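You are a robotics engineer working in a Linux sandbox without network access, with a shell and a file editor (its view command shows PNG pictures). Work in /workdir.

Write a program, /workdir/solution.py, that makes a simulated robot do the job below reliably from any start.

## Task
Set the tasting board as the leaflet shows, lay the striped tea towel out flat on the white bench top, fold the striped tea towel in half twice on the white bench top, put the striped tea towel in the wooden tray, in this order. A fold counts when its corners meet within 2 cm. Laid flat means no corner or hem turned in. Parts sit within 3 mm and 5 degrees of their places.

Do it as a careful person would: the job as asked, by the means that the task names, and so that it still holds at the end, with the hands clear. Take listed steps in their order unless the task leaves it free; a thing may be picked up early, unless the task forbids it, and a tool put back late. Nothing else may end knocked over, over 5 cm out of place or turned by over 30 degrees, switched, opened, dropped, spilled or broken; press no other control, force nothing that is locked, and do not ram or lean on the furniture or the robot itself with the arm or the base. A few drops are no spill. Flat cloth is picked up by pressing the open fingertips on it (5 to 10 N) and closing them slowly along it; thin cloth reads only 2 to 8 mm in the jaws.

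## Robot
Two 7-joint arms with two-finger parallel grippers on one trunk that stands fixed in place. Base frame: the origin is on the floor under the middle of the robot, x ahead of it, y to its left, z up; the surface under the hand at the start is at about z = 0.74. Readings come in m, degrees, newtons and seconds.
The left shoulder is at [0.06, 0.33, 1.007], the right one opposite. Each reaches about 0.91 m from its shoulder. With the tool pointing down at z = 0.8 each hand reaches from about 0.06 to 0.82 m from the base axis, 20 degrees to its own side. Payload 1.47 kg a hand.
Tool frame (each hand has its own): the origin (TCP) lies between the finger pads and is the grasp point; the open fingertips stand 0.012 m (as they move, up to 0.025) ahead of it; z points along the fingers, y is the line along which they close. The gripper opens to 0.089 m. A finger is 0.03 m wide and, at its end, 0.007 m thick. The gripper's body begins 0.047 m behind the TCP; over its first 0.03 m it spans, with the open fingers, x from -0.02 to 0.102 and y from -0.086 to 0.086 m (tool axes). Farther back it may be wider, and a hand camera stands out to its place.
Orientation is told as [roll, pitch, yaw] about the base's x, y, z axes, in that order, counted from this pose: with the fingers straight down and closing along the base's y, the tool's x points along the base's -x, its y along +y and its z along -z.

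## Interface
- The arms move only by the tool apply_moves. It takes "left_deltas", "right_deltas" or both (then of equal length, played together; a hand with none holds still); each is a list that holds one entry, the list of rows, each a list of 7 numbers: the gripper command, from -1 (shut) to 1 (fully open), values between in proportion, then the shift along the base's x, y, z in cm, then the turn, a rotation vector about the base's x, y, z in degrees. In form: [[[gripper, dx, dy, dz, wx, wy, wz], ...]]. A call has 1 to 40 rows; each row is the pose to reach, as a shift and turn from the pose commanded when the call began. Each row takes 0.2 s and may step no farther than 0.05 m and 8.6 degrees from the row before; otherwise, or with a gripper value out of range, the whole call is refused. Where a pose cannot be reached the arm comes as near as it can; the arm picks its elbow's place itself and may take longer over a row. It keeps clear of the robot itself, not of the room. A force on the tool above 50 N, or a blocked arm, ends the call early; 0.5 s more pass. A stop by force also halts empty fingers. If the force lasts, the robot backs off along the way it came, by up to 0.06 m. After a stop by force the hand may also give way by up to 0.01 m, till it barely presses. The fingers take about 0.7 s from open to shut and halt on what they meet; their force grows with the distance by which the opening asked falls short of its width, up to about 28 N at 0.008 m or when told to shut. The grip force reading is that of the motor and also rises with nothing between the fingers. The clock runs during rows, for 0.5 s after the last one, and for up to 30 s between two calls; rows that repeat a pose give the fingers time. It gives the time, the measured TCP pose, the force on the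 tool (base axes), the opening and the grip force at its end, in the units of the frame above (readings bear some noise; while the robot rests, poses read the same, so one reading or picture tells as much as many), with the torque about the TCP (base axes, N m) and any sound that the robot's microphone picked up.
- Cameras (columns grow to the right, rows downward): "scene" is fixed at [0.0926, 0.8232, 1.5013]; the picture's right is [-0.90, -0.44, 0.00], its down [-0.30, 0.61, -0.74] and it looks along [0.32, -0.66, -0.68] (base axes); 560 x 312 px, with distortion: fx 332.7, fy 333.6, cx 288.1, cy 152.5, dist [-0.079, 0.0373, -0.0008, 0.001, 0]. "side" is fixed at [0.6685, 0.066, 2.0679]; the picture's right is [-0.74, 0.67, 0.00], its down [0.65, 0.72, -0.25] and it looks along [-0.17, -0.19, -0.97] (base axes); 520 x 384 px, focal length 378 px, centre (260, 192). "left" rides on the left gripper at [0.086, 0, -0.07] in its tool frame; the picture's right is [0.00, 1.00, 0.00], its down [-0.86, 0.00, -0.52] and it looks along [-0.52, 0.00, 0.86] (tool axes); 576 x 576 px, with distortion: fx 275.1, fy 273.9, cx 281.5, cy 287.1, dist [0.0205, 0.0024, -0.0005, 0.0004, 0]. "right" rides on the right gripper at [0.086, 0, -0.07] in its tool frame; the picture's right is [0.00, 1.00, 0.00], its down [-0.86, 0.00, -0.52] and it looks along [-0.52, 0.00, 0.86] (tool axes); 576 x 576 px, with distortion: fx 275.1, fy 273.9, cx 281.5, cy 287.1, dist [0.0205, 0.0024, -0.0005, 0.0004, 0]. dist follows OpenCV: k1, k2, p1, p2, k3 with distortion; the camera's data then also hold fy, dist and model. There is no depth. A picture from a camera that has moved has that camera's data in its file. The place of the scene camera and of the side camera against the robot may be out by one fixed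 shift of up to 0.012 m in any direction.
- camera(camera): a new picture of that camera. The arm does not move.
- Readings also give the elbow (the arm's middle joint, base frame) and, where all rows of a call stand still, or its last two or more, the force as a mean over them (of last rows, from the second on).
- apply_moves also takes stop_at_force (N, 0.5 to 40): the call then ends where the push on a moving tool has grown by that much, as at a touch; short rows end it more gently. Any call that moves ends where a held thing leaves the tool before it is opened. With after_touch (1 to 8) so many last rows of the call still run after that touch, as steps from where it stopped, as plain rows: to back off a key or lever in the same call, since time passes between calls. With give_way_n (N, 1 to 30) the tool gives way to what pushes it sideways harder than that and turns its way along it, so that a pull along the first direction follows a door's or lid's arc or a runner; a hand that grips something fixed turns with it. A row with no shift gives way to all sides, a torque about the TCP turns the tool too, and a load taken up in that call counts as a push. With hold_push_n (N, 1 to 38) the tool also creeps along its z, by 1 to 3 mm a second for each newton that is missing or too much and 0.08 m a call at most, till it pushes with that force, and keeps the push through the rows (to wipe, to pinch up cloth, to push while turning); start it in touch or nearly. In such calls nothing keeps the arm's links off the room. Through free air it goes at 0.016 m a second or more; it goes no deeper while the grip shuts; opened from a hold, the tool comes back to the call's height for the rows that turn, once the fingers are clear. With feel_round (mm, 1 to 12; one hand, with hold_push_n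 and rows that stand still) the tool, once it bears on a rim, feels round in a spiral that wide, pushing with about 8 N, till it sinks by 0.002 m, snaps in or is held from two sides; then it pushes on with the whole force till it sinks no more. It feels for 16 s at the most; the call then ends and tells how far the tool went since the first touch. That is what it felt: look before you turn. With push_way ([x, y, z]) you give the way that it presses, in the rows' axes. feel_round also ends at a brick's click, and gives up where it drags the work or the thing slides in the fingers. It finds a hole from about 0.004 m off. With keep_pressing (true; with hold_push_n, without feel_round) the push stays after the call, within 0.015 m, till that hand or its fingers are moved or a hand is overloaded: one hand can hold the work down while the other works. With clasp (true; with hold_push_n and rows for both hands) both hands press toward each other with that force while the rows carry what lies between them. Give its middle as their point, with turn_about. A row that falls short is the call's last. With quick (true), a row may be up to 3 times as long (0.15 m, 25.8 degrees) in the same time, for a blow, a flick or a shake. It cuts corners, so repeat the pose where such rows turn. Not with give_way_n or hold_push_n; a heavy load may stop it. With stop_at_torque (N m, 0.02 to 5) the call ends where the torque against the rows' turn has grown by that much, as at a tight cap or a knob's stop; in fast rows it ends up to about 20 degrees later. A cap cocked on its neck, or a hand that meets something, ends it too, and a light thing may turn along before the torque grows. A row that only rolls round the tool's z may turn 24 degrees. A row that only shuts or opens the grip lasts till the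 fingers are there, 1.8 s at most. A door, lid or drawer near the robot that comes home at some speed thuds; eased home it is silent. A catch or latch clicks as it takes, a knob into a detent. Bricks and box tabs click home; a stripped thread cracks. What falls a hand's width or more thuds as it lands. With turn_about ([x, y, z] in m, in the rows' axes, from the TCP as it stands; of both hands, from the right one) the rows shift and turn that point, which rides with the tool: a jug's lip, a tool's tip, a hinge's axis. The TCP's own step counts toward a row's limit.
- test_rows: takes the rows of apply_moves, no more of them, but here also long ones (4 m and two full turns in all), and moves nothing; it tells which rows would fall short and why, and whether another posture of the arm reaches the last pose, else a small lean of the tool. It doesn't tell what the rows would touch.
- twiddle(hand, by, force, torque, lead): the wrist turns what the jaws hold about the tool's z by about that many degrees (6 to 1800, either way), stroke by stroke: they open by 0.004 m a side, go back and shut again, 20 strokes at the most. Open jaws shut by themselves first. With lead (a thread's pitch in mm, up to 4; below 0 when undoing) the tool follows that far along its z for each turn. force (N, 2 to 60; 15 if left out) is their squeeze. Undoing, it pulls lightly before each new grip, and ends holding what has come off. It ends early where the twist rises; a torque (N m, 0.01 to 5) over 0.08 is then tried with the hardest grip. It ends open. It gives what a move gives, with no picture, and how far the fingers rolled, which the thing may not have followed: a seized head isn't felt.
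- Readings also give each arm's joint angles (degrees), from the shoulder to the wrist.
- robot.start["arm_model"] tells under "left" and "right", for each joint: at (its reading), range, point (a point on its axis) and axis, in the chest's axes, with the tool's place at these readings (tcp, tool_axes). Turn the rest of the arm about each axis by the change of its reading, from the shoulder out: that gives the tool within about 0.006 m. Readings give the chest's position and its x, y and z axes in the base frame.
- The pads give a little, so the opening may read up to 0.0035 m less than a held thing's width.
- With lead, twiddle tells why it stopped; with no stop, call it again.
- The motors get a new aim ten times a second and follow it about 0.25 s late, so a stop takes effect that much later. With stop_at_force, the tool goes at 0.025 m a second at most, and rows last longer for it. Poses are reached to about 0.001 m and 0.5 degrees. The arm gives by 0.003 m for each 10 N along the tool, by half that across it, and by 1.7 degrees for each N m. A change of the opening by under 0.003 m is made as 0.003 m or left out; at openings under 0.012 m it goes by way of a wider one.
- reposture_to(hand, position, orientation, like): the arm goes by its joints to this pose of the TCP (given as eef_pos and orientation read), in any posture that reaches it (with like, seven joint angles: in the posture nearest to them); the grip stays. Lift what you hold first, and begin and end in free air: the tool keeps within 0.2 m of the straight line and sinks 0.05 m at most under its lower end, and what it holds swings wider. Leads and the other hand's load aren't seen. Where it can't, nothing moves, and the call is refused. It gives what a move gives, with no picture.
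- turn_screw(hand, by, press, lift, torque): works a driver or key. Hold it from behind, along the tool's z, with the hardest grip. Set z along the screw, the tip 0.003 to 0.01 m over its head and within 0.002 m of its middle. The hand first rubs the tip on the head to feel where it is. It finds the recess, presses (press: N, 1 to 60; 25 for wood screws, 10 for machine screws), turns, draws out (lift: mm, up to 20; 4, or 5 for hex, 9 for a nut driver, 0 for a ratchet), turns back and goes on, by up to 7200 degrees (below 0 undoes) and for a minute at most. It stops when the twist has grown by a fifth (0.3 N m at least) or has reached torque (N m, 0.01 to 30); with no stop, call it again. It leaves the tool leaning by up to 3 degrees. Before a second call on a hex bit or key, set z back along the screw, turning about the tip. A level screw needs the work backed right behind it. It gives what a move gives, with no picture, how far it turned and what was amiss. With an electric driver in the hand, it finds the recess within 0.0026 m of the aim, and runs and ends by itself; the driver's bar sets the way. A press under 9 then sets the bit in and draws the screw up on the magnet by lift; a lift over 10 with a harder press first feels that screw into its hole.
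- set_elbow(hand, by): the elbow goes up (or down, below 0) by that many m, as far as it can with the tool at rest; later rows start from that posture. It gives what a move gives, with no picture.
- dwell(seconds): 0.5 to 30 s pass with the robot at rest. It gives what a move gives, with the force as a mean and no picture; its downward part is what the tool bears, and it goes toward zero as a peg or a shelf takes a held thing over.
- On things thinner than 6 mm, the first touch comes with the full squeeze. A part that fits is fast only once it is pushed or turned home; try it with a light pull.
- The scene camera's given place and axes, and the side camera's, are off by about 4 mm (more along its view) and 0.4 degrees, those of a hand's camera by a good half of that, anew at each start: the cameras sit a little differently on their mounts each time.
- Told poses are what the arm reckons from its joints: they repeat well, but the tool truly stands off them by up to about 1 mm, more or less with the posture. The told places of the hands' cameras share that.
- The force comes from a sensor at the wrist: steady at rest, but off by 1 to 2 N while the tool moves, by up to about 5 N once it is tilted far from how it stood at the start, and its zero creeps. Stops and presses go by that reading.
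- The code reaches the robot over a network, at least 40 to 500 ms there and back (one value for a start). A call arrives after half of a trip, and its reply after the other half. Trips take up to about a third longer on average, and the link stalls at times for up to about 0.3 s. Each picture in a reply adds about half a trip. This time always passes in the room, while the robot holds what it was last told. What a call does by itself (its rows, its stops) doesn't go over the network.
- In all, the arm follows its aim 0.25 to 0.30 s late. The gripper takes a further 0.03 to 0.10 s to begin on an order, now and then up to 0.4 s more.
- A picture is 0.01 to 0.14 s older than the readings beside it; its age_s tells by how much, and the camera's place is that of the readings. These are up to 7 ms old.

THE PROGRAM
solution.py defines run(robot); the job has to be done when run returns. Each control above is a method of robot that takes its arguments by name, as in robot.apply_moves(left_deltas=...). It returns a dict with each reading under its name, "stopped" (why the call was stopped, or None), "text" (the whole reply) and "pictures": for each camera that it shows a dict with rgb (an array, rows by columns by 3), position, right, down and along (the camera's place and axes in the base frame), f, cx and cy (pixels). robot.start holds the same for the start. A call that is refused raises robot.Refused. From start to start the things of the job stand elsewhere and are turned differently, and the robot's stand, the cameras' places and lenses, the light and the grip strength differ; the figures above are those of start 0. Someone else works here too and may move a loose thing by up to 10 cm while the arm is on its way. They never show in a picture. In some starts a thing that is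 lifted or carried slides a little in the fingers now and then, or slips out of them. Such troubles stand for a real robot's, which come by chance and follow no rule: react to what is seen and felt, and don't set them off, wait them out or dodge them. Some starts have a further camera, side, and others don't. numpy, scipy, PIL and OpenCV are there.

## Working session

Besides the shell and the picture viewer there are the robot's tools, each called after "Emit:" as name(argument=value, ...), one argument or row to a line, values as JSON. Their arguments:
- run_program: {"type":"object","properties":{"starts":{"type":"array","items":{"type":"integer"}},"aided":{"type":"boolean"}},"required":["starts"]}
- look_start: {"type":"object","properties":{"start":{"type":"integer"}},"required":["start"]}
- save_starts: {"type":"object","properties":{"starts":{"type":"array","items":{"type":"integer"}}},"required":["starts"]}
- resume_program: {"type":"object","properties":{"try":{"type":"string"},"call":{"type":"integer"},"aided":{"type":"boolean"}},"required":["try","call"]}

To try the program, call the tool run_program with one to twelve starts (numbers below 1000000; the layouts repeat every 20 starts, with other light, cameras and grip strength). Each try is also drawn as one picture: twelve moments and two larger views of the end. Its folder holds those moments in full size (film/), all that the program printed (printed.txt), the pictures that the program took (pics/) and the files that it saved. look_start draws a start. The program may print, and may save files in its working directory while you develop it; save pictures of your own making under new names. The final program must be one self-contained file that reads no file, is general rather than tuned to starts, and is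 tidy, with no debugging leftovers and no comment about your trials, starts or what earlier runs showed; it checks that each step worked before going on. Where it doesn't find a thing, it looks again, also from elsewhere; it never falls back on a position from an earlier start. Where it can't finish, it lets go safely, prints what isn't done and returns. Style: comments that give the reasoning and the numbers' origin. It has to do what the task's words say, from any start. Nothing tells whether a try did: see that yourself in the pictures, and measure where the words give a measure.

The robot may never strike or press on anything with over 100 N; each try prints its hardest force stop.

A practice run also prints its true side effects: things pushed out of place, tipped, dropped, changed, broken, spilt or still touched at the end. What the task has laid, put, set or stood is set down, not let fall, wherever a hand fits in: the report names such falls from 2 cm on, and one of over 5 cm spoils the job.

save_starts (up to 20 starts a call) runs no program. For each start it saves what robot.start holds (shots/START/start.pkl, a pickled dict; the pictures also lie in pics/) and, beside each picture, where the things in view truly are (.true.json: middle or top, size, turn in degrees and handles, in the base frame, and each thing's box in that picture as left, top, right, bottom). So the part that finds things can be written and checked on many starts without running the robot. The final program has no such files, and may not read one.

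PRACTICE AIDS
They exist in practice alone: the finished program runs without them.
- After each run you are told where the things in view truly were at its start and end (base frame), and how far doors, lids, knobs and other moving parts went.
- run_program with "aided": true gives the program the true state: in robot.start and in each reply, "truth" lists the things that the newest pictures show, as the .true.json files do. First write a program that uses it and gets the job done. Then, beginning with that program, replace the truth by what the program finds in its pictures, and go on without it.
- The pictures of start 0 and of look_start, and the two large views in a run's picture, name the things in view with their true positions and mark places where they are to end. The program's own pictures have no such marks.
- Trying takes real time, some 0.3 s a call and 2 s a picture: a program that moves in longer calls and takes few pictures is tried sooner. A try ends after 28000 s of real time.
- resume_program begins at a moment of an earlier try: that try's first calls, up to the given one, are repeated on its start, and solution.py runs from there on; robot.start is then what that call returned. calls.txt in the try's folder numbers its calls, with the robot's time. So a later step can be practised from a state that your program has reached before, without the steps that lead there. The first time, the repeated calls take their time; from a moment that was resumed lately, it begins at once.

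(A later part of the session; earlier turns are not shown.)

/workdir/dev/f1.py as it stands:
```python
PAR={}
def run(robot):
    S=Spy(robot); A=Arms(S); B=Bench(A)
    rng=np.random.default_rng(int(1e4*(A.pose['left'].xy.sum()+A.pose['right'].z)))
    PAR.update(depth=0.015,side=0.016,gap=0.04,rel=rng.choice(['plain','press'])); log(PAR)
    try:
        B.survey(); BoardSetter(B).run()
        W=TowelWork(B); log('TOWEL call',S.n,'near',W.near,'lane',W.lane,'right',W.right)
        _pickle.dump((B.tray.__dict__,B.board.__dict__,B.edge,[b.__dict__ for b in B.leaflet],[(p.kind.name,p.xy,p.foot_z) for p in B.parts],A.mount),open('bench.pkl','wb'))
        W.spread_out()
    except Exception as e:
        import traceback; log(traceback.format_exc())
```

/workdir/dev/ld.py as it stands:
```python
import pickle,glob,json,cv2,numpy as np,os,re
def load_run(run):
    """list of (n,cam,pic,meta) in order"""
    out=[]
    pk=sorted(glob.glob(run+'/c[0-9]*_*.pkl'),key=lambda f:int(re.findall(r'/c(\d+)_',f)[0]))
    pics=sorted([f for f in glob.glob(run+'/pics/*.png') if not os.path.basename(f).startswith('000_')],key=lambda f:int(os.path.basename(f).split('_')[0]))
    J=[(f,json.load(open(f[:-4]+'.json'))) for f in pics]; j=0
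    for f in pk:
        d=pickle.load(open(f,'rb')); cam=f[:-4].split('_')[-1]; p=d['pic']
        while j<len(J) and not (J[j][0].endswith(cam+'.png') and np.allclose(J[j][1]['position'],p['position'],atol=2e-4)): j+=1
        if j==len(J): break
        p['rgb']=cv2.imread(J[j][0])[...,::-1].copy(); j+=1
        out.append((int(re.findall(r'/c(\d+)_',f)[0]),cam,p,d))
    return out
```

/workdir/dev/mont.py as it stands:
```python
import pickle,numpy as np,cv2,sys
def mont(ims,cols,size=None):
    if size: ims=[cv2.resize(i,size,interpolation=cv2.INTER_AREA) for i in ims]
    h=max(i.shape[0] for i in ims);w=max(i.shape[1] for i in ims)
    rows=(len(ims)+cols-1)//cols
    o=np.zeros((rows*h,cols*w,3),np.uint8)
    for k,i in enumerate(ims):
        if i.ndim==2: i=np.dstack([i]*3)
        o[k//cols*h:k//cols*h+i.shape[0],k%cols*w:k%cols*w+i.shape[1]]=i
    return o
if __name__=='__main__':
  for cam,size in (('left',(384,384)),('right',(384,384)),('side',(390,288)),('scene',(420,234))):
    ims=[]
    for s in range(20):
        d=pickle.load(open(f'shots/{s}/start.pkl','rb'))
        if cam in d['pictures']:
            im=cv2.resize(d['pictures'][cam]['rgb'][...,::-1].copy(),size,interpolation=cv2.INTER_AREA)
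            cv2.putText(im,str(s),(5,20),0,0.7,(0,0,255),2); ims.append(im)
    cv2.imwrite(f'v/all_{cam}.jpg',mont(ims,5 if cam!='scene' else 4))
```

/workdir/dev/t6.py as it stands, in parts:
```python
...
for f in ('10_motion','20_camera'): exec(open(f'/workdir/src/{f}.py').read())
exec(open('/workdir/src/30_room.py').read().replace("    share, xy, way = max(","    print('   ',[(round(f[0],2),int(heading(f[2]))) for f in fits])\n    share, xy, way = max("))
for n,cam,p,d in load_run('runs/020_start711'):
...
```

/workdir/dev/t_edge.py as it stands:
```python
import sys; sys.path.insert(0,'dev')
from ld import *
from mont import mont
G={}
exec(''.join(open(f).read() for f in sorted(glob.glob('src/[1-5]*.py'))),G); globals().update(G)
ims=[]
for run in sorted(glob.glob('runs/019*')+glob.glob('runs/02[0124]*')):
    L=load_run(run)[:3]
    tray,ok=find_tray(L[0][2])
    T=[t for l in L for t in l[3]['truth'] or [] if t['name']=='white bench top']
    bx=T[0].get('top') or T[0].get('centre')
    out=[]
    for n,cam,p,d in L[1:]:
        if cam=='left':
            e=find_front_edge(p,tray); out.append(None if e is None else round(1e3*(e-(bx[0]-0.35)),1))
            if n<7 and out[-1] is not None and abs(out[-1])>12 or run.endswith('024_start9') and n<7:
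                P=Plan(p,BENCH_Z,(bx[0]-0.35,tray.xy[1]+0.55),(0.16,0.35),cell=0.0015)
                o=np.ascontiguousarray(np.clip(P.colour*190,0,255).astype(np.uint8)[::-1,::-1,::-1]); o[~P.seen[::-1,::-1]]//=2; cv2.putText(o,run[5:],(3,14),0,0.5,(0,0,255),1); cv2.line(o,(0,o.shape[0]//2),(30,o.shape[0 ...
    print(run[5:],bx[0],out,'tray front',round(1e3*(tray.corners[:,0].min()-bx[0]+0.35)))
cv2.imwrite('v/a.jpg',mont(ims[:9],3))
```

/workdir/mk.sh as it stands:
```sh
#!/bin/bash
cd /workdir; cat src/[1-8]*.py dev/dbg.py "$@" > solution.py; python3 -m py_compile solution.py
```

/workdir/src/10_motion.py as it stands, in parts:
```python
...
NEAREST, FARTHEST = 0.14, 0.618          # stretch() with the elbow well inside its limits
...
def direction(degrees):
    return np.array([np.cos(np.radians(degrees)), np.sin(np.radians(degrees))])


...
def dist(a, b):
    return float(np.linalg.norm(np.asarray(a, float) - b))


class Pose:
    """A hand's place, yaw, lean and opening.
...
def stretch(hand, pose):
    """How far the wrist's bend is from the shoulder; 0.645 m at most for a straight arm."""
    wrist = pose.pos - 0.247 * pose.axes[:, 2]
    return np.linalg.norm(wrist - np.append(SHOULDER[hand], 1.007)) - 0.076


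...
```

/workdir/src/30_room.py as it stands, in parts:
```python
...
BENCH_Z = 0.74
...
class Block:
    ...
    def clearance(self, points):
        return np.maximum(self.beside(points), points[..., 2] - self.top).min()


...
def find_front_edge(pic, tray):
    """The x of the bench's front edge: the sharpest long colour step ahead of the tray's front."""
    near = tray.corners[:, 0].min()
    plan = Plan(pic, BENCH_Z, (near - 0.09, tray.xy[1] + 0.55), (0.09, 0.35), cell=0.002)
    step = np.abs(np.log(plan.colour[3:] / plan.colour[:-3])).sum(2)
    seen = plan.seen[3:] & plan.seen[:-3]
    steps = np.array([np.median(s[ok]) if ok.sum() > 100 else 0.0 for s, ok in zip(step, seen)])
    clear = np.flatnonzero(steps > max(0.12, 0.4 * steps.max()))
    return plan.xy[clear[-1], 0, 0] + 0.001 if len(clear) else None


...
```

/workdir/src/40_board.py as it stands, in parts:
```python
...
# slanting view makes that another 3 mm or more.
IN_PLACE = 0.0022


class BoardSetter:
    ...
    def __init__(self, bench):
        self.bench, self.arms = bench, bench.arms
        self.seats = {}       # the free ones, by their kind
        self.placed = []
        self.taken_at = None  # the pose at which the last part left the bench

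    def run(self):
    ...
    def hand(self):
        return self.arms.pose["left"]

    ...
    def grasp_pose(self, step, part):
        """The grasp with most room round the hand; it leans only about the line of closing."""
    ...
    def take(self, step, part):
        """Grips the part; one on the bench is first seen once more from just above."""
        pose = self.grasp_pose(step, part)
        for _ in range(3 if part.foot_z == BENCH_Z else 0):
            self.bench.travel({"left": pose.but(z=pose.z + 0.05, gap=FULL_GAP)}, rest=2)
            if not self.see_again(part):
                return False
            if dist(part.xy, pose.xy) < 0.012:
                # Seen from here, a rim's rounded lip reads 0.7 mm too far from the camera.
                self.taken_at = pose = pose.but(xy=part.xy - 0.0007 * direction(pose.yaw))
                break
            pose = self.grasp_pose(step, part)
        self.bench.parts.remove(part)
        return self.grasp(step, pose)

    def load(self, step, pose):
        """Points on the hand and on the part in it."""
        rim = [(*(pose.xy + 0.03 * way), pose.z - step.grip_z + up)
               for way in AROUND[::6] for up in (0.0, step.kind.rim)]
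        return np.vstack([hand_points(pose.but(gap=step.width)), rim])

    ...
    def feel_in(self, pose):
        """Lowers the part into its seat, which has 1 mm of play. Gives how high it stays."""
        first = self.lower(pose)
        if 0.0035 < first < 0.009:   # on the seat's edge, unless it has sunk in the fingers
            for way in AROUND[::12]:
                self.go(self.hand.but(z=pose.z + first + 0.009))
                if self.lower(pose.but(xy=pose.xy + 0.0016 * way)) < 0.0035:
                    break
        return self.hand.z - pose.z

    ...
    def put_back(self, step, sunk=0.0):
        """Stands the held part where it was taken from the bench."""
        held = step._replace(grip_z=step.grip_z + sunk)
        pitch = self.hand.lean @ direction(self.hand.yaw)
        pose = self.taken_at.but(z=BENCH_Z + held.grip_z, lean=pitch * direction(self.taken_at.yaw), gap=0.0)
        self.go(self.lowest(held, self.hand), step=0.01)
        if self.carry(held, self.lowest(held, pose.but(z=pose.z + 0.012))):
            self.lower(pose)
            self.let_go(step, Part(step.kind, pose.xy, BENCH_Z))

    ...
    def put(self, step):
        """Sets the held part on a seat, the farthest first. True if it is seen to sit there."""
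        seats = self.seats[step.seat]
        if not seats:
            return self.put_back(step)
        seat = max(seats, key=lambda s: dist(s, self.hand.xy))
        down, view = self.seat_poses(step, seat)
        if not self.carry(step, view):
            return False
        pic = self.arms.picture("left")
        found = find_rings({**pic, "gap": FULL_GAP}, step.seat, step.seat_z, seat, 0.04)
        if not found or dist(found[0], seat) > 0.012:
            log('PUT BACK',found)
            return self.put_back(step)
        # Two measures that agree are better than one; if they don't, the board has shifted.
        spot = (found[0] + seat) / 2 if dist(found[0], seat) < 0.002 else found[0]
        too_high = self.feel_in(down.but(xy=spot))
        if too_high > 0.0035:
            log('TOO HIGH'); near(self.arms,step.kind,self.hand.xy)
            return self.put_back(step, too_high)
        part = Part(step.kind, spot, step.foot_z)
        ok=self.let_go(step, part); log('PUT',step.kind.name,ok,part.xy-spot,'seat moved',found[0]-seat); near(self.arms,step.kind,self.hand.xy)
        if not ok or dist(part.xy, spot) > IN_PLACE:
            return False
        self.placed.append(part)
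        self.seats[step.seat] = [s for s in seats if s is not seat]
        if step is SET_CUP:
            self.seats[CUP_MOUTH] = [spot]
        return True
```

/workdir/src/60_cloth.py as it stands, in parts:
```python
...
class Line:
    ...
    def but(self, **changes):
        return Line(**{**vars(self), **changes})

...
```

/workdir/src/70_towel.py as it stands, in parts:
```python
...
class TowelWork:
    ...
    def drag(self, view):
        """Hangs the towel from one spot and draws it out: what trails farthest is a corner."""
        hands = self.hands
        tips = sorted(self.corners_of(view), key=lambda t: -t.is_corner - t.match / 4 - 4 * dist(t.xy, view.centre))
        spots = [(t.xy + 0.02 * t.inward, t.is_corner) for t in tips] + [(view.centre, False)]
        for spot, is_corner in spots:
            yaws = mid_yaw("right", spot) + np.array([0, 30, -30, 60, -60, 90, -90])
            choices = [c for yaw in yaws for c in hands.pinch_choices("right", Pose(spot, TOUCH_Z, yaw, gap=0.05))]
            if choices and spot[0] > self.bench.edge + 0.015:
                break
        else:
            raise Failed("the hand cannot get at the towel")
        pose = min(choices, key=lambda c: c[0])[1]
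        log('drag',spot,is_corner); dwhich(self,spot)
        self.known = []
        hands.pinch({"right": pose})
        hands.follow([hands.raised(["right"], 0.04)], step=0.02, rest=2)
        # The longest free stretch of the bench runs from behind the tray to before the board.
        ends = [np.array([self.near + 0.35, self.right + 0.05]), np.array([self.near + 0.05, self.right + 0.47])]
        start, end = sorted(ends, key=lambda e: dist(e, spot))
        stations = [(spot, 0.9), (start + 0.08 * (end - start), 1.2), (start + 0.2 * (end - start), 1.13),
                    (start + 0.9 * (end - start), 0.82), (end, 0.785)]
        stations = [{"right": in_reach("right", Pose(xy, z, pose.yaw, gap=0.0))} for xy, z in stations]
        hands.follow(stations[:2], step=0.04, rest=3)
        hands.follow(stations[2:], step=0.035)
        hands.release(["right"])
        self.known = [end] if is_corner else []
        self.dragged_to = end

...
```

View /workdir/v/a.jpg

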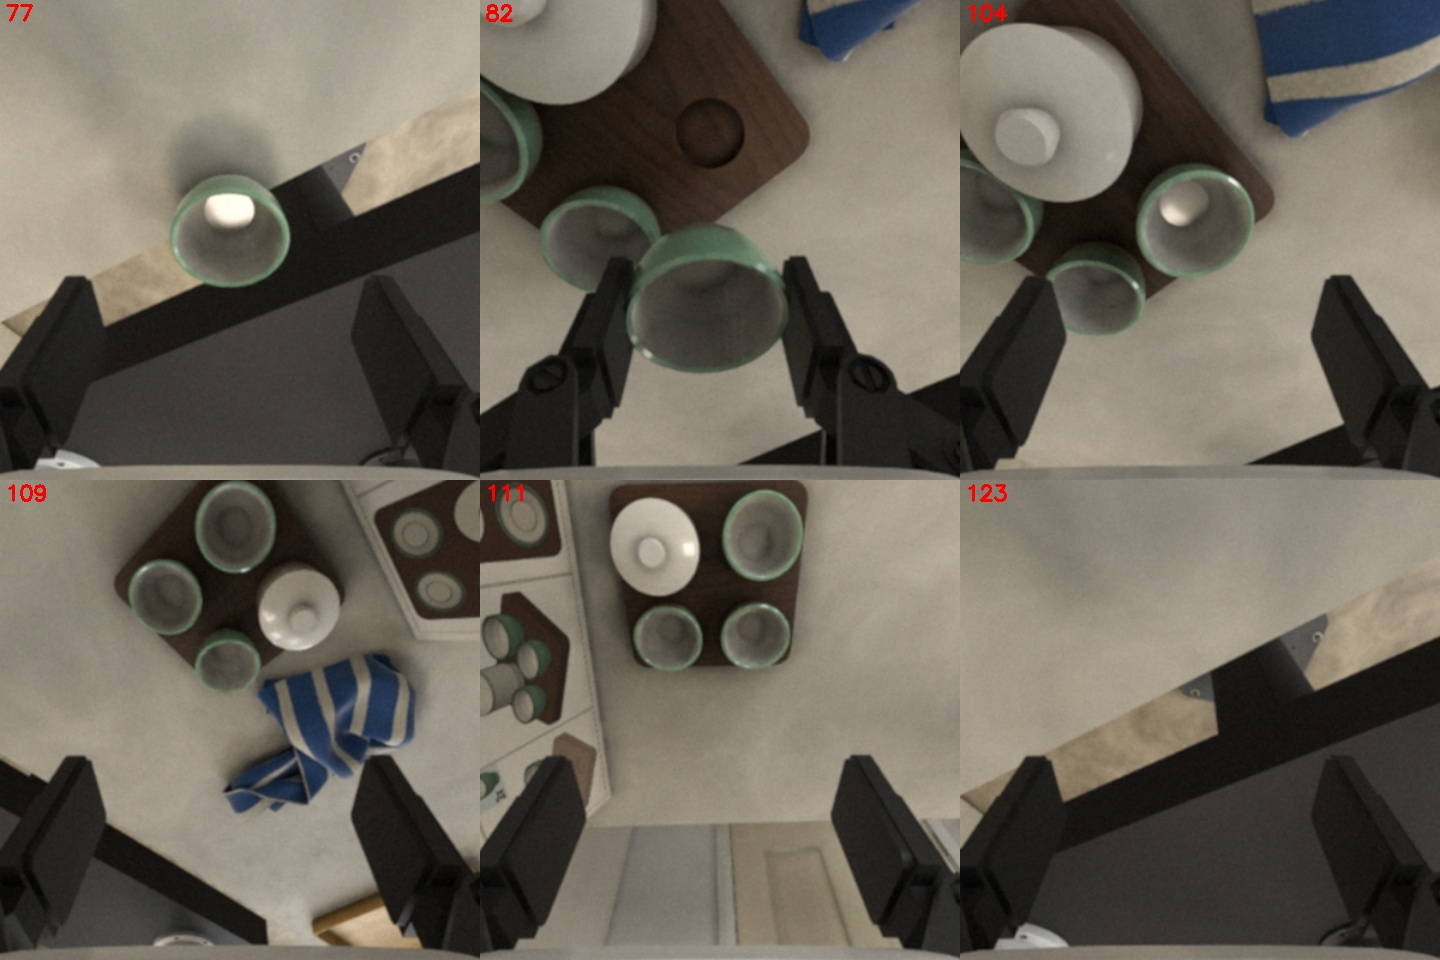

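```bash
cd /workdir; python3 - <<'E'
s=open('dev/ld.py').read()
s=s.replace("p['rgb']=cv2","p['gap']=d['r'].get(cam+'_finger_gap',0.089)\n        for k in ('position','right','down','along'): p[k]=np.array(p[k],float)\n        p['rgb']=cv2")
s+='''
def load_src(G):
    exec(''.join(open(f).read() for f in sorted(glob.glob('/workdir/src/[1-8]*.py'))),G)
'''
open('dev/ld.py','w').write(s)
E
python3 dev/t_edge.py
```

```text
019_start0 0.546 [np.float64(0.8), np.float64(0.8)] tray front 54
019_start1 0.546 [np.float64(5.7), np.float64(3.7)] tray front 53
019_start12 0.546 [np.float64(6.3), np.float64(6.3)] tray front 55
019_start2 0.596 [np.float64(-43.7), np.float64(-43.7)] tray front 51
019_start3 0.596 [np.float64(-47.3), np.float64(-45.3)] tray front 54
019_start5 0.696 [np.float64(-1.2), np.float64(-3.2)] tray front 54Traceback (most recent call last):
  File "/workdir/dev/t_edge.py", line 11, in <module>
    bx=T[0].get('top') or T[0].get('centre')
       ~^^^
IndexError: list index out of range
```

```bash
cd /workdir; sed -i "s/^    bx=T\[0\]/    if not T: continue\n    bx=T[0]/; s/else round(1e3\*(e-(bx\[0\]-0.35)),1)/else round(float(1e3*(e-(bx[0]-0.35))))/" dev/t_edge.py; python3 dev/t_edge.py; python3 - <<'E'
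import json,glob
for s in range(20):
    f=glob.glob(f'/workdir/shots/{s}/**/*.true.json',recursive=True)
    T=[t for g in f for t in (lambda j: j if isinstance(j,list) else j.get('things',j))(json.load(open(g))) if t['name']=='white bench top']
    print(s,T[0] if s<2 else (T[0].get('top') or T[0].get('centre'),T[0].get('size')))
E
```

```text
019_start0 0.546 [1, 1] tray front 54
019_start1 0.546 [6, 4] tray front 53
019_start12 0.546 [6, 6] tray front 55
019_start2 0.596 [-44, -44] tray front 51
019_start3 0.596 [-47, -45] tray front 54
019_start5 0.696 [-1, -3] tray front 54
020_start206 0.696 [1, 1] tray front 52
020_start25 0.696 [2, 0] tray front 53
020_start307 0.546 [2, 2] tray front 51
020_start408 0.646 [-99, -99] tray front 52
020_start509 0.696 [3, 3] tray front 50
020_start610 0.546 [5, 5] tray front 52
020_start711 0.546 [0, 0] tray front 51
021_start1015 0.646 [-99, -99] tray front 52
021_start25 0.696 [0, 0] tray front 53
021_start610 0.546 [5, 5] tray front 52
021_start711 0.546 [0, 0] tray front 51
021_start813 0.696 [4, 4] tray front 55
021_start914 0.646 [3, -95] tray front 50
022_start1116 0.696 [3, 3] tray front 50
022_start1217 0.646 [-96, -96] tray front 53
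022_start1318 0.546 [2, 2] tray front 53
022_start1419 0.646 [-97, -97] tray front 54
022_start1500 0.546 [4, 2] tray front 49
022_start1601 0.546 [1, 3] tray front 50
022_start711 0.546 [0, 2] tray front 51
022_start914 0.646 [3, -95] tray front 50
024_start1 0.546 [5, 5] tray front 52
024_start2 0.596 [-43, -45] tray front 52
024_start3 0.596 [-47, -45] tray front 54
024_start9 0.696 [4, 2] tray front 55
0 {'name': 'white bench top', 'top': [0.546, -0.16, 0.74], 'size': [1.18, 0.68], 'yaw': -90.0}
1 {'name': 'white bench top', 'top': [0.546, -0.16, 0.74], 'size': [1.18, 0.68], 'yaw': -90.0}
2 ([0.596, -0.06, 0.74], [1.18, 0.68])
3 ([0.596, -0.16, 0.74], [1.18, 0.68])
4 ([0.546, -0.21, 0.74], [1.18, 0.68])
5 ([0.696, -0.06, 0.74], [1.18, 0.68])
6 ([0.696, -0.11, 0.74], [1.18, 0.68])
7 ([0.546, -0.16, 0.74], [1.18, 0.68])
8 ([0.646, -0.11, 0.74], [1.18, 0.68])
9 ([0.696, -0.11, 0.74], [1.18, 0.68])
10 ([0.546, -0.11, 0.74], [1.18, 0.68])
11 ([0.546, -0.16, 0.74], [1.18, 0.68])
12 ([0.546, -0.16, 0.74], [1.18, 0.68])
13 ([0.696, -0.01, 0.74], [1.18, 0.68])
14 ([0.646, -0.11, 0.74], [1.18, 0.68])
15 ([0.646, -0.06, 0.74], [1.18, 0.68])
16 ([0.696, -0.11, 0.74], [1.18, 0.68])
17 ([0.646, -0.06, 0.74], [1.18, 0.68])
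18 ([0.546, -0.06, 0.74], [1.18, 0.68])
19 ([0.646, -0.16, 0.74], [1.18, 0.68])
```

View /workdir/v/a.jpg

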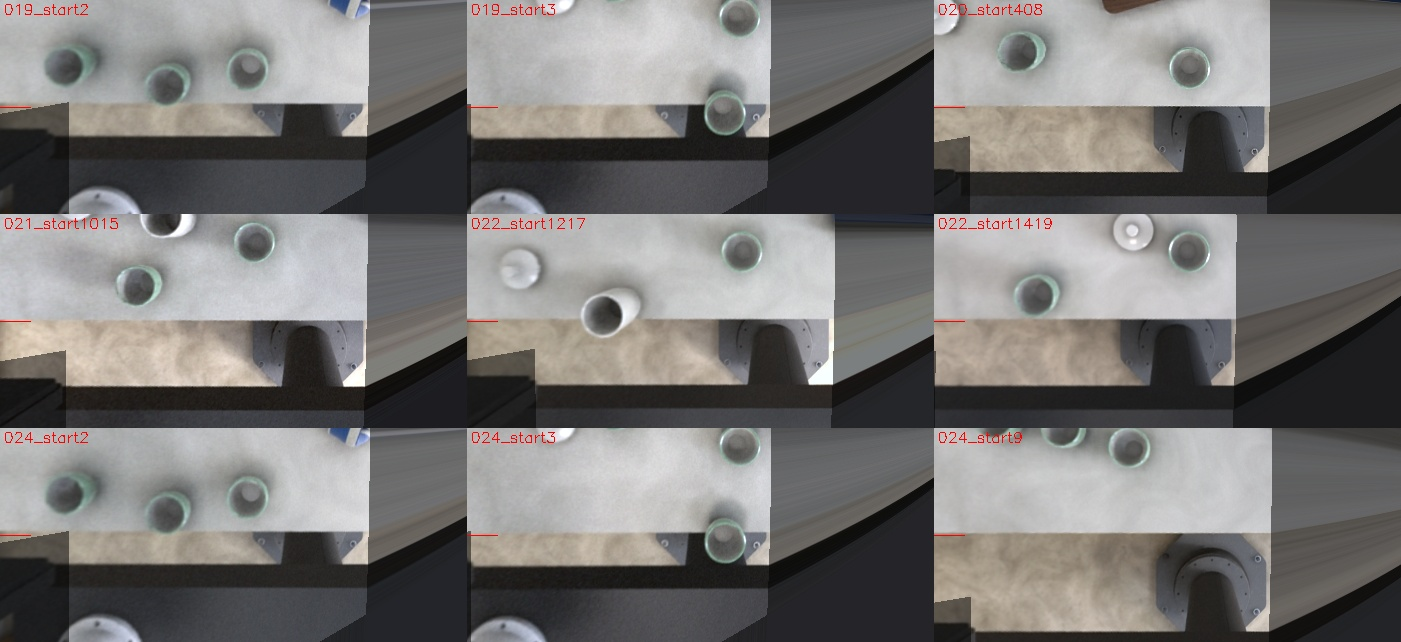

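```bash
cd /workdir; python3 - <<'E'
s=open('src/30_room.py').read()
s=s.replace('''    """The x of the bench's front edge: the sharpest long colour step ahead of the tray's front."""''','''    """The x of the bench's front edge: the first long colour step from the tray toward the robot."""''')
s=s.replace('''    clear = np.flatnonzero(steps > max(0.12, 0.4 * steps.max()))
''','''    clear = np.flatnonzero(steps > 0.1)   # the top's own marbling makes steps of 0.03
''')
open('src/30_room.py','w').write(s)
s=open('dev/t_edge.py').read()
s=s.replace("exec(''.join(open(f).read() for f in sorted(glob.glob('src/[1-5]*.py'))),G)","exec(''.join(open(f).read() for f in sorted(glob.glob('src/[1-5]*.py'))).replace('    clear = np.flat','    print(np.round(100*steps[52:][::-1][8:]).astype(int).tolist()+np.round(100*steps[:52][::-1][:1]).astype(int).tolist()) if 0 else print(\"%.2f %.2f\"%(steps[58:70].max(),steps[71:].max()),end=\" \")\\n    clear = np.flat'),G)")
open('dev/t_edge.py','w').write(s)
E
python3 dev/t_edge.py
```

```text
6.25 0.04 5.96 0.05 019_start0 0.546 [3, 3] tray front 54
6.75 0.04 6.52 0.05 019_start1 0.546 [8, 8] tray front 53
5.65 0.12 5.58 0.14 019_start12 0.546 [38, 44] tray front 55
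0.57 0.08 0.47 0.11 019_start2 0.596 [6, 40] tray front 51
0.44 0.05 0.41 0.04 019_start3 0.596 [5, 5] tray front 54
0.90 0.06 0.83 0.13 019_start5 0.696 [-1, 37] tray front 54
1.51 0.04 1.80 0.04 020_start206 0.696 [1, 1] tray front 52
1.89 0.05 2.27 0.09 020_start25 0.696 [2, 2] tray front 53
5.42 0.04 5.63 0.03 020_start307 0.546 [4, 4] tray front 51
1.22 0.04 1.27 0.05 020_start408 0.646 [3, 1] tray front 52
1.18 0.04 1.49 0.03 020_start509 0.696 [5, 3] tray front 50
6.55 0.05 6.54 0.04 020_start610 0.546 [7, 7] tray front 52
5.53 0.03 5.94 0.03 020_start711 0.546 [2, 2] tray front 51
0.98 0.05 1.26 0.08 021_start1015 0.646 [1, 3] tray front 52
1.90 0.05 2.29 0.12 021_start25 0.696 [2, 36] tray front 53
6.55 0.05 6.51 0.04 021_start610 0.546 [7, 7] tray front 52
5.65 0.03 5.95 0.03 021_start711 0.546 [2, 4] tray front 51
0.97 0.03 1.04 0.03 021_start813 0.696 [4, 4] tray front 55
1.87 0.05 1.64 0.08 021_start914 0.646 [7, 5] tray front 50
1.38 0.03 1.72 0.04 022_start1116 0.696 [3, 3] tray front 50
0.82 0.05 0.74 0.06 022_start1217 0.646 [4, 4] tray front 53
5.85 0.05 6.13 0.05 022_start1318 0.546 [6, 6] tray front 53
1.72 0.05 1.70 0.08 022_start1419 0.646 [5, 5] tray front 54
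6.52 0.04 6.19 0.06 022_start1500 0.546 [6, 4] tray front 49
5.59 0.04 5.88 0.05 022_start1601 0.546 [5, 3] tray front 50
5.65 0.03 5.98 0.03 022_start711 0.546 [2, 4] tray front 51
1.91 0.05 1.61 0.08 022_start914 0.646 [5, 5] tray front 50
6.70 0.04 6.34 0.05 024_start1 0.546 [7, 7] tray front 52
0.57 0.09 0.47 0.11 024_start2 0.596 [7, 39] tray front 52
0.44 0.05 0.40 0.04 024_start3 0.596 [5, 5] tray front 54
1.28 0.03 1.43 0.03 024_start9 0.696 [4, 4] tray front 55
```

```bash
cd /workdir; python3 - <<'E'
s=open('src/30_room.py').read()
s=s.replace('''steps > 0.1)   # the top's own marbling makes steps of 0.03''','''steps > 0.25)   # the edge makes 0.4 or more, a row of parts up to 0.15''')
open('src/30_room.py','w').write(s)
s=open('src/40_board.py').read()
s=s.replace('''        self.taken_at = None  # the pose at which the last part left the bench
''','''        self.taken_at = []    # the poses at which parts have left the bench
''')
s=s.replace('''                self.taken_at = pose = pose.but(xy=part.xy - 0.0007 * direction(pose.yaw))
                break
            pose = self.grasp_pose(step, part)
''','''                pose = pose.but(xy=part.xy - 0.0007 * direction(pose.yaw))
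                break
            pose = self.grasp_pose(step, part)
        if part.foot_z == BENCH_Z:
            self.taken_at.append(pose)
''')
s=s.replace('''        """Stands the held part where it was taken from the bench."""
        held = step._replace(grip_z=step.grip_z + sunk)
        pitch = self.hand.lean @ direction(self.hand.yaw)
        pose = self.taken_at.but(z=BENCH_Z + held.grip_z, lean=pitch * direction(self.taken_at.yaw), gap=0.0)
''','''        """Stands the held part where some part has stood, but well in from the bench's edge."""
        held = step._replace(grip_z=step.grip_z + sunk)
        pitch = self.hand.lean @ direction(self.hand.yaw)
        poses = [Pose((max(p.xy[0], self.bench.edge + 0.06), p.xy[1] + aside), BENCH_Z + held.grip_z,
                      p.yaw, pitch * direction(p.yaw), 0.0)
                 for p in self.taken_at for aside in (0.0, 0.03, 0.06)]
        pose = max(poses, key=lambda p: min(self.bench.clearance(self.load(held, p)), 0.02)
                   - 0.02 * dist(p.xy, self.hand.xy) - (not NEAREST < stretch("left", p) < FARTHEST))
''')
s=s.replace('''        if 0.0035 < first < 0.009:   # on the seat's edge, unless it has sunk in the fingers''','''        if HOME < first < 0.009:   # on the seat's edge, unless it has sunk in the fingers''')
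s=s.replace("0.0016 * way)) < 0.0035:","0.0016 * way)) < HOME:")
s=s.replace("if too_high > 0.0035:","if too_high > HOME:")
s=s.replace('''IN_PLACE = 0.0022
''','''IN_PLACE = 0.0022
HOME = 0.0022   # a seated part bears within 1 mm of its height; on the edge it is 3 to 6 mm above
''')
open('src/40_board.py','w').write(s)
s=open('src/70_towel.py').read()
s=s.replace("key=lambda t: -t.is_corner - t.match / 4 - 4 * dist(t.xy, view.centre))","key=lambda t: t.is_corner + t.match / 4 + 4 * dist(t.xy, view.centre), reverse=True)")
open('src/70_towel.py','w').write(s)
E
grep -h '^touch' runs/02[24]*/log.txt runs/021*/log.txt | awk '{printf "%.0f\n",$2*1e4}' | sort -n | uniq -c | tr '\n' ';' | tr -s ' '; ./mk.sh dev/draw.py dev/f1.py
```

```text
 1 -7; 1 -6; 8 -4; 3 -3; 6 -2; 6 -1; 1 -0; 6 0; 13 1; 6 2; 5 3; 8 4; 4 5; 6 6; 4 7; 3 9; 1 11; 1 12; 1 13; 1 21; 1 26; 1 30; 1 32; 1 33; 1 40; 1 41; 1 42; 2 45; 1 48; 3 59; 1 60; 1 62; 3 146; 1 147; 2 148; 1 157; 1 159;
```

Emit:
run_program(
  starts=[1,2,3,9],
  aided=true,
)

```text
start 1: the program ran to its end; ended at 533 s after 199 calls; force stops 0; side effects: none; picture: runs/025_start1/film.png
truly, at the start (base frame, m): tasting board middle [0.505, 0.132, 0.749], turned -46.0 degrees; brewing cup middle [0.336, 0.132, 0.768], turned 135.0 degrees; china lid middle [0.234, 0.358, 0.754], turned -179.0 degrees; tasting bowl middle [0.438, 0.343, 0.759], turned 151.0 degrees; tasting bowl middle [0.344, 0.368, 0.759], turned 130.0 degrees; tasting bowl middle [0.338, 0.269, 0.759], turned -158.0 degrees; striped tea towel middle [0.433, -0.199, 0.756], its own corners [[0.332, -0.192, 0.741], [0.423, -0.214, 0.741], [0.531, -0.133, 0.741], [0.419, -0.15, 0.752]], 24% lying open; white bench top top [0.546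, -0.16, 0.74], turned -90.0 degrees; towel tray top [0.386, -0.52, 0.745], turned -90.0 degrees; leaflet middle [0.742, 0.129, 0.873], turned -88.0 degrees; wooden tray middle [0.386, -0.52, 0.752], turned -90.0 degrees
truly, at the end (base frame, m): tasting board middle [0.504, 0.132, 0.749], turned -46.0 degrees; brewing cup middle [0.505, 0.182, 0.779], turned 132.0 degrees; china lid middle [0.504, 0.181, 0.814], turned -177.0 degrees; tasting bowl middle [0.504, 0.081, 0.771], turned 105.0 degrees; tasting bowl middle [0.454, 0.133, 0.771], turned 134.0 degrees; tasting bowl middle [0.554, 0.13, 0.771], turned -18.0 degrees; striped tea towel middle [0.392, -0.114, 0.747], its own corners [[0.503, -0.297, 0.755], [0.516, -0.155, 0.761], [0.277, 0.102, 0.758], [0.415, -0.042, 0.741]], 47% lying open; white bench top top [0.546, -0.16, 0.74], turned -90.0 degrees; towel tray top [0.378, -0.512, 0.745], turned -90.0 degrees

start 2: the program ran to its end; ended at 498 s after 206 calls; force stops 1, the hardest at 52 N; side effects: none; picture: runs/025_start2/film.png
truly, at the start (base frame, m): tasting board middle [0.524, 0.218, 0.749], turned 111.0 degrees; brewing cup middle [0.6, 0.39, 0.768], turned -112.0 degrees; china lid middle [0.47, 0.443, 0.754], turned 97.0 degrees; tasting bowl middle [0.287, 0.215, 0.759], turned -52.0 degrees; tasting bowl middle [0.314, 0.353, 0.759], turned -100.0 degrees; tasting bowl middle [0.309, 0.104, 0.759], turned 147.0 degrees; striped tea towel middle [0.501, -0.055, 0.759], its own corners [[0.401, -0.017, 0.741], [0.473, -0.082, 0.741], [0.61, -0.013, 0.741], [0.494, 0.02, 0.741]], 24% lying open; white bench top top [0.596, -0.06, 0.74], turned -90.0 degrees; towel tray top [0.436, -0.42, 0.745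], turned -90.0 degrees; wooden tray middle [0.436, -0.42, 0.752], turned -90.0 degrees; leaflet middle [0.781, 0.266, 0.873], turned -91.0 degrees
truly, at the end (base frame, m): tasting board middle [0.524, 0.218, 0.749], turned 111.0 degrees; brewing cup middle [0.504, 0.172, 0.779], turned -139.0 degrees; china lid middle [0.505, 0.171, 0.814], turned 92.0 degrees; tasting bowl middle [0.57, 0.197, 0.771], turned 72.0 degrees; tasting bowl middle [0.479, 0.239, 0.771], turned -28.0 degrees; tasting bowl middle [0.544, 0.264, 0.771], turned 174.0 degrees; striped tea towel middle [0.412, -0.026, 0.751], its own corners [[0.526, -0.137, 0.741], [0.554, -0.104, 0.741], [0.322, 0.171, 0.742], [0.457, 0.014, 0.762]], 36% lying open; white bench top top [0.596, -0.06, 0.74], turned -90.0 degrees; towel tray top [0.42, -0.418, 0.745], turned -89.0 degrees; leaflet middle [0.781, 0.266, 0.873], turned -91.0 degrees

start 3: the program ran to its end; ended at 511 s after 224 calls; force stops 1, the hardest at 50 N; side effects: none; picture: runs/025_start3/film.png
truly, at the start (base frame, m): tasting board middle [0.583, 0.112, 0.749], turned 179.0 degrees; brewing cup middle [0.564, 0.255, 0.768], turned 172.0 degrees; china lid middle [0.415, 0.252, 0.754], turned 2.0 degrees; tasting bowl middle [0.383, -0.015, 0.759], turned -121.0 degrees; tasting bowl middle [0.432, 0.157, 0.759], turned 177.0 degrees; tasting bowl middle [0.25, 0.005, 0.759], turned -81.0 degrees; striped tea towel middle [0.526, -0.081, 0.757], its own corners [[0.446, -0.067, 0.741], [0.502, -0.118, 0.741], [0.645, -0.032, 0.741], [0.522, -0.014, 0.744]], 23% lying open; white bench top top [0.596, -0.16, 0.74], turned -90.0 degrees; towel tray top [0.436, -0.52, 0.745], turned -90.0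 degrees; leaflet middle [0.799, 0.156, 0.873], turned -95.0 degrees; wooden tray middle [0.436, -0.52, 0.752], turned -90.0 degrees
truly, at the end (base frame, m): tasting board middle [0.582, 0.112, 0.749], turned 179.0 degrees; brewing cup middle [0.617, 0.077, 0.779], turned 63.0 degrees; china lid middle [0.618, 0.077, 0.814], turned 5.0 degrees; tasting bowl middle [0.546, 0.149, 0.771], turned -19.0 degrees; tasting bowl middle [0.618, 0.147, 0.771], turned -176.0 degrees; tasting bowl middle [0.546, 0.078, 0.771], turned -94.0 degrees; striped tea towel middle [0.441, -0.22, 0.743], its own corners [[0.295, -0.074, 0.741], [0.286, -0.37, 0.741], [0.65, -0.346, 0.745], [0.6, -0.062, 0.744]], 87% lying open; white bench top top [0.596, -0.16, 0.74], turned -90.0 degrees; towel tray top [0.436, -0.52, 0.745], turned -90.0 degrees; wooden tray middle [0.436, -0.52, 0.752], turned -90.0 degrees

start 9: the program ran to its end; ended at 497 s after 213 calls; force stops 2, the hardest at 53 N; side effects: none; picture: runs/025_start9/film.png
truly, at the start (base frame, m): tasting board middle [0.669, 0.124, 0.749], turned -179.0 degrees; brewing cup middle [0.614, 0.273, 0.768], turned 154.0 degrees; china lid middle [0.581, 0.426, 0.754], turned 150.0 degrees; tasting bowl middle [0.5, 0.229, 0.759], turned -66.0 degrees; tasting bowl middle [0.512, 0.322, 0.759], turned 120.0 degrees; tasting bowl middle [0.473, 0.136, 0.759], turned -37.0 degrees; striped tea towel middle [0.608, -0.115, 0.758], its own corners [[0.53, -0.09, 0.741], [0.586, -0.147, 0.741], [0.713, -0.08, 0.741], [0.606, -0.015, 0.741]], 22% lying open; white bench top top [0.696, -0.11, 0.74], turned -90.0 degrees; towel tray top [0.536, -0.47, 0.745], turned -90.0 degrees; wooden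 tray middle [0.536, -0.47, 0.752], turned -90.0 degrees
truly, at the end (base frame, m): tasting board middle [0.669, 0.124, 0.749], turned -179.0 degrees; brewing cup middle [0.706, 0.09, 0.779], turned 117.0 degrees; china lid middle [0.706, 0.089, 0.814], turned 150.0 degrees; tasting bowl middle [0.704, 0.159, 0.771], turned 179.0 degrees; tasting bowl middle [0.632, 0.159, 0.771], turned 104.0 degrees; tasting bowl middle [0.634, 0.088, 0.771], turned -13.0 degrees; striped tea towel middle [0.41, -0.129, 0.747], its own corners [[0.375, 0.119, 0.761], [0.522, -0.053, 0.747], [0.405, -0.363, 0.771], [0.516, -0.203, 0.761]], 43% lying open; white bench top top [0.696, -0.11, 0.74], turned -90.0 degrees; towel tray top [0.515, -0.472, 0.745], turned -88.0 degrees; wooden tray middle [0.515, -0.472, 0.752], turned -88.0 degrees
```

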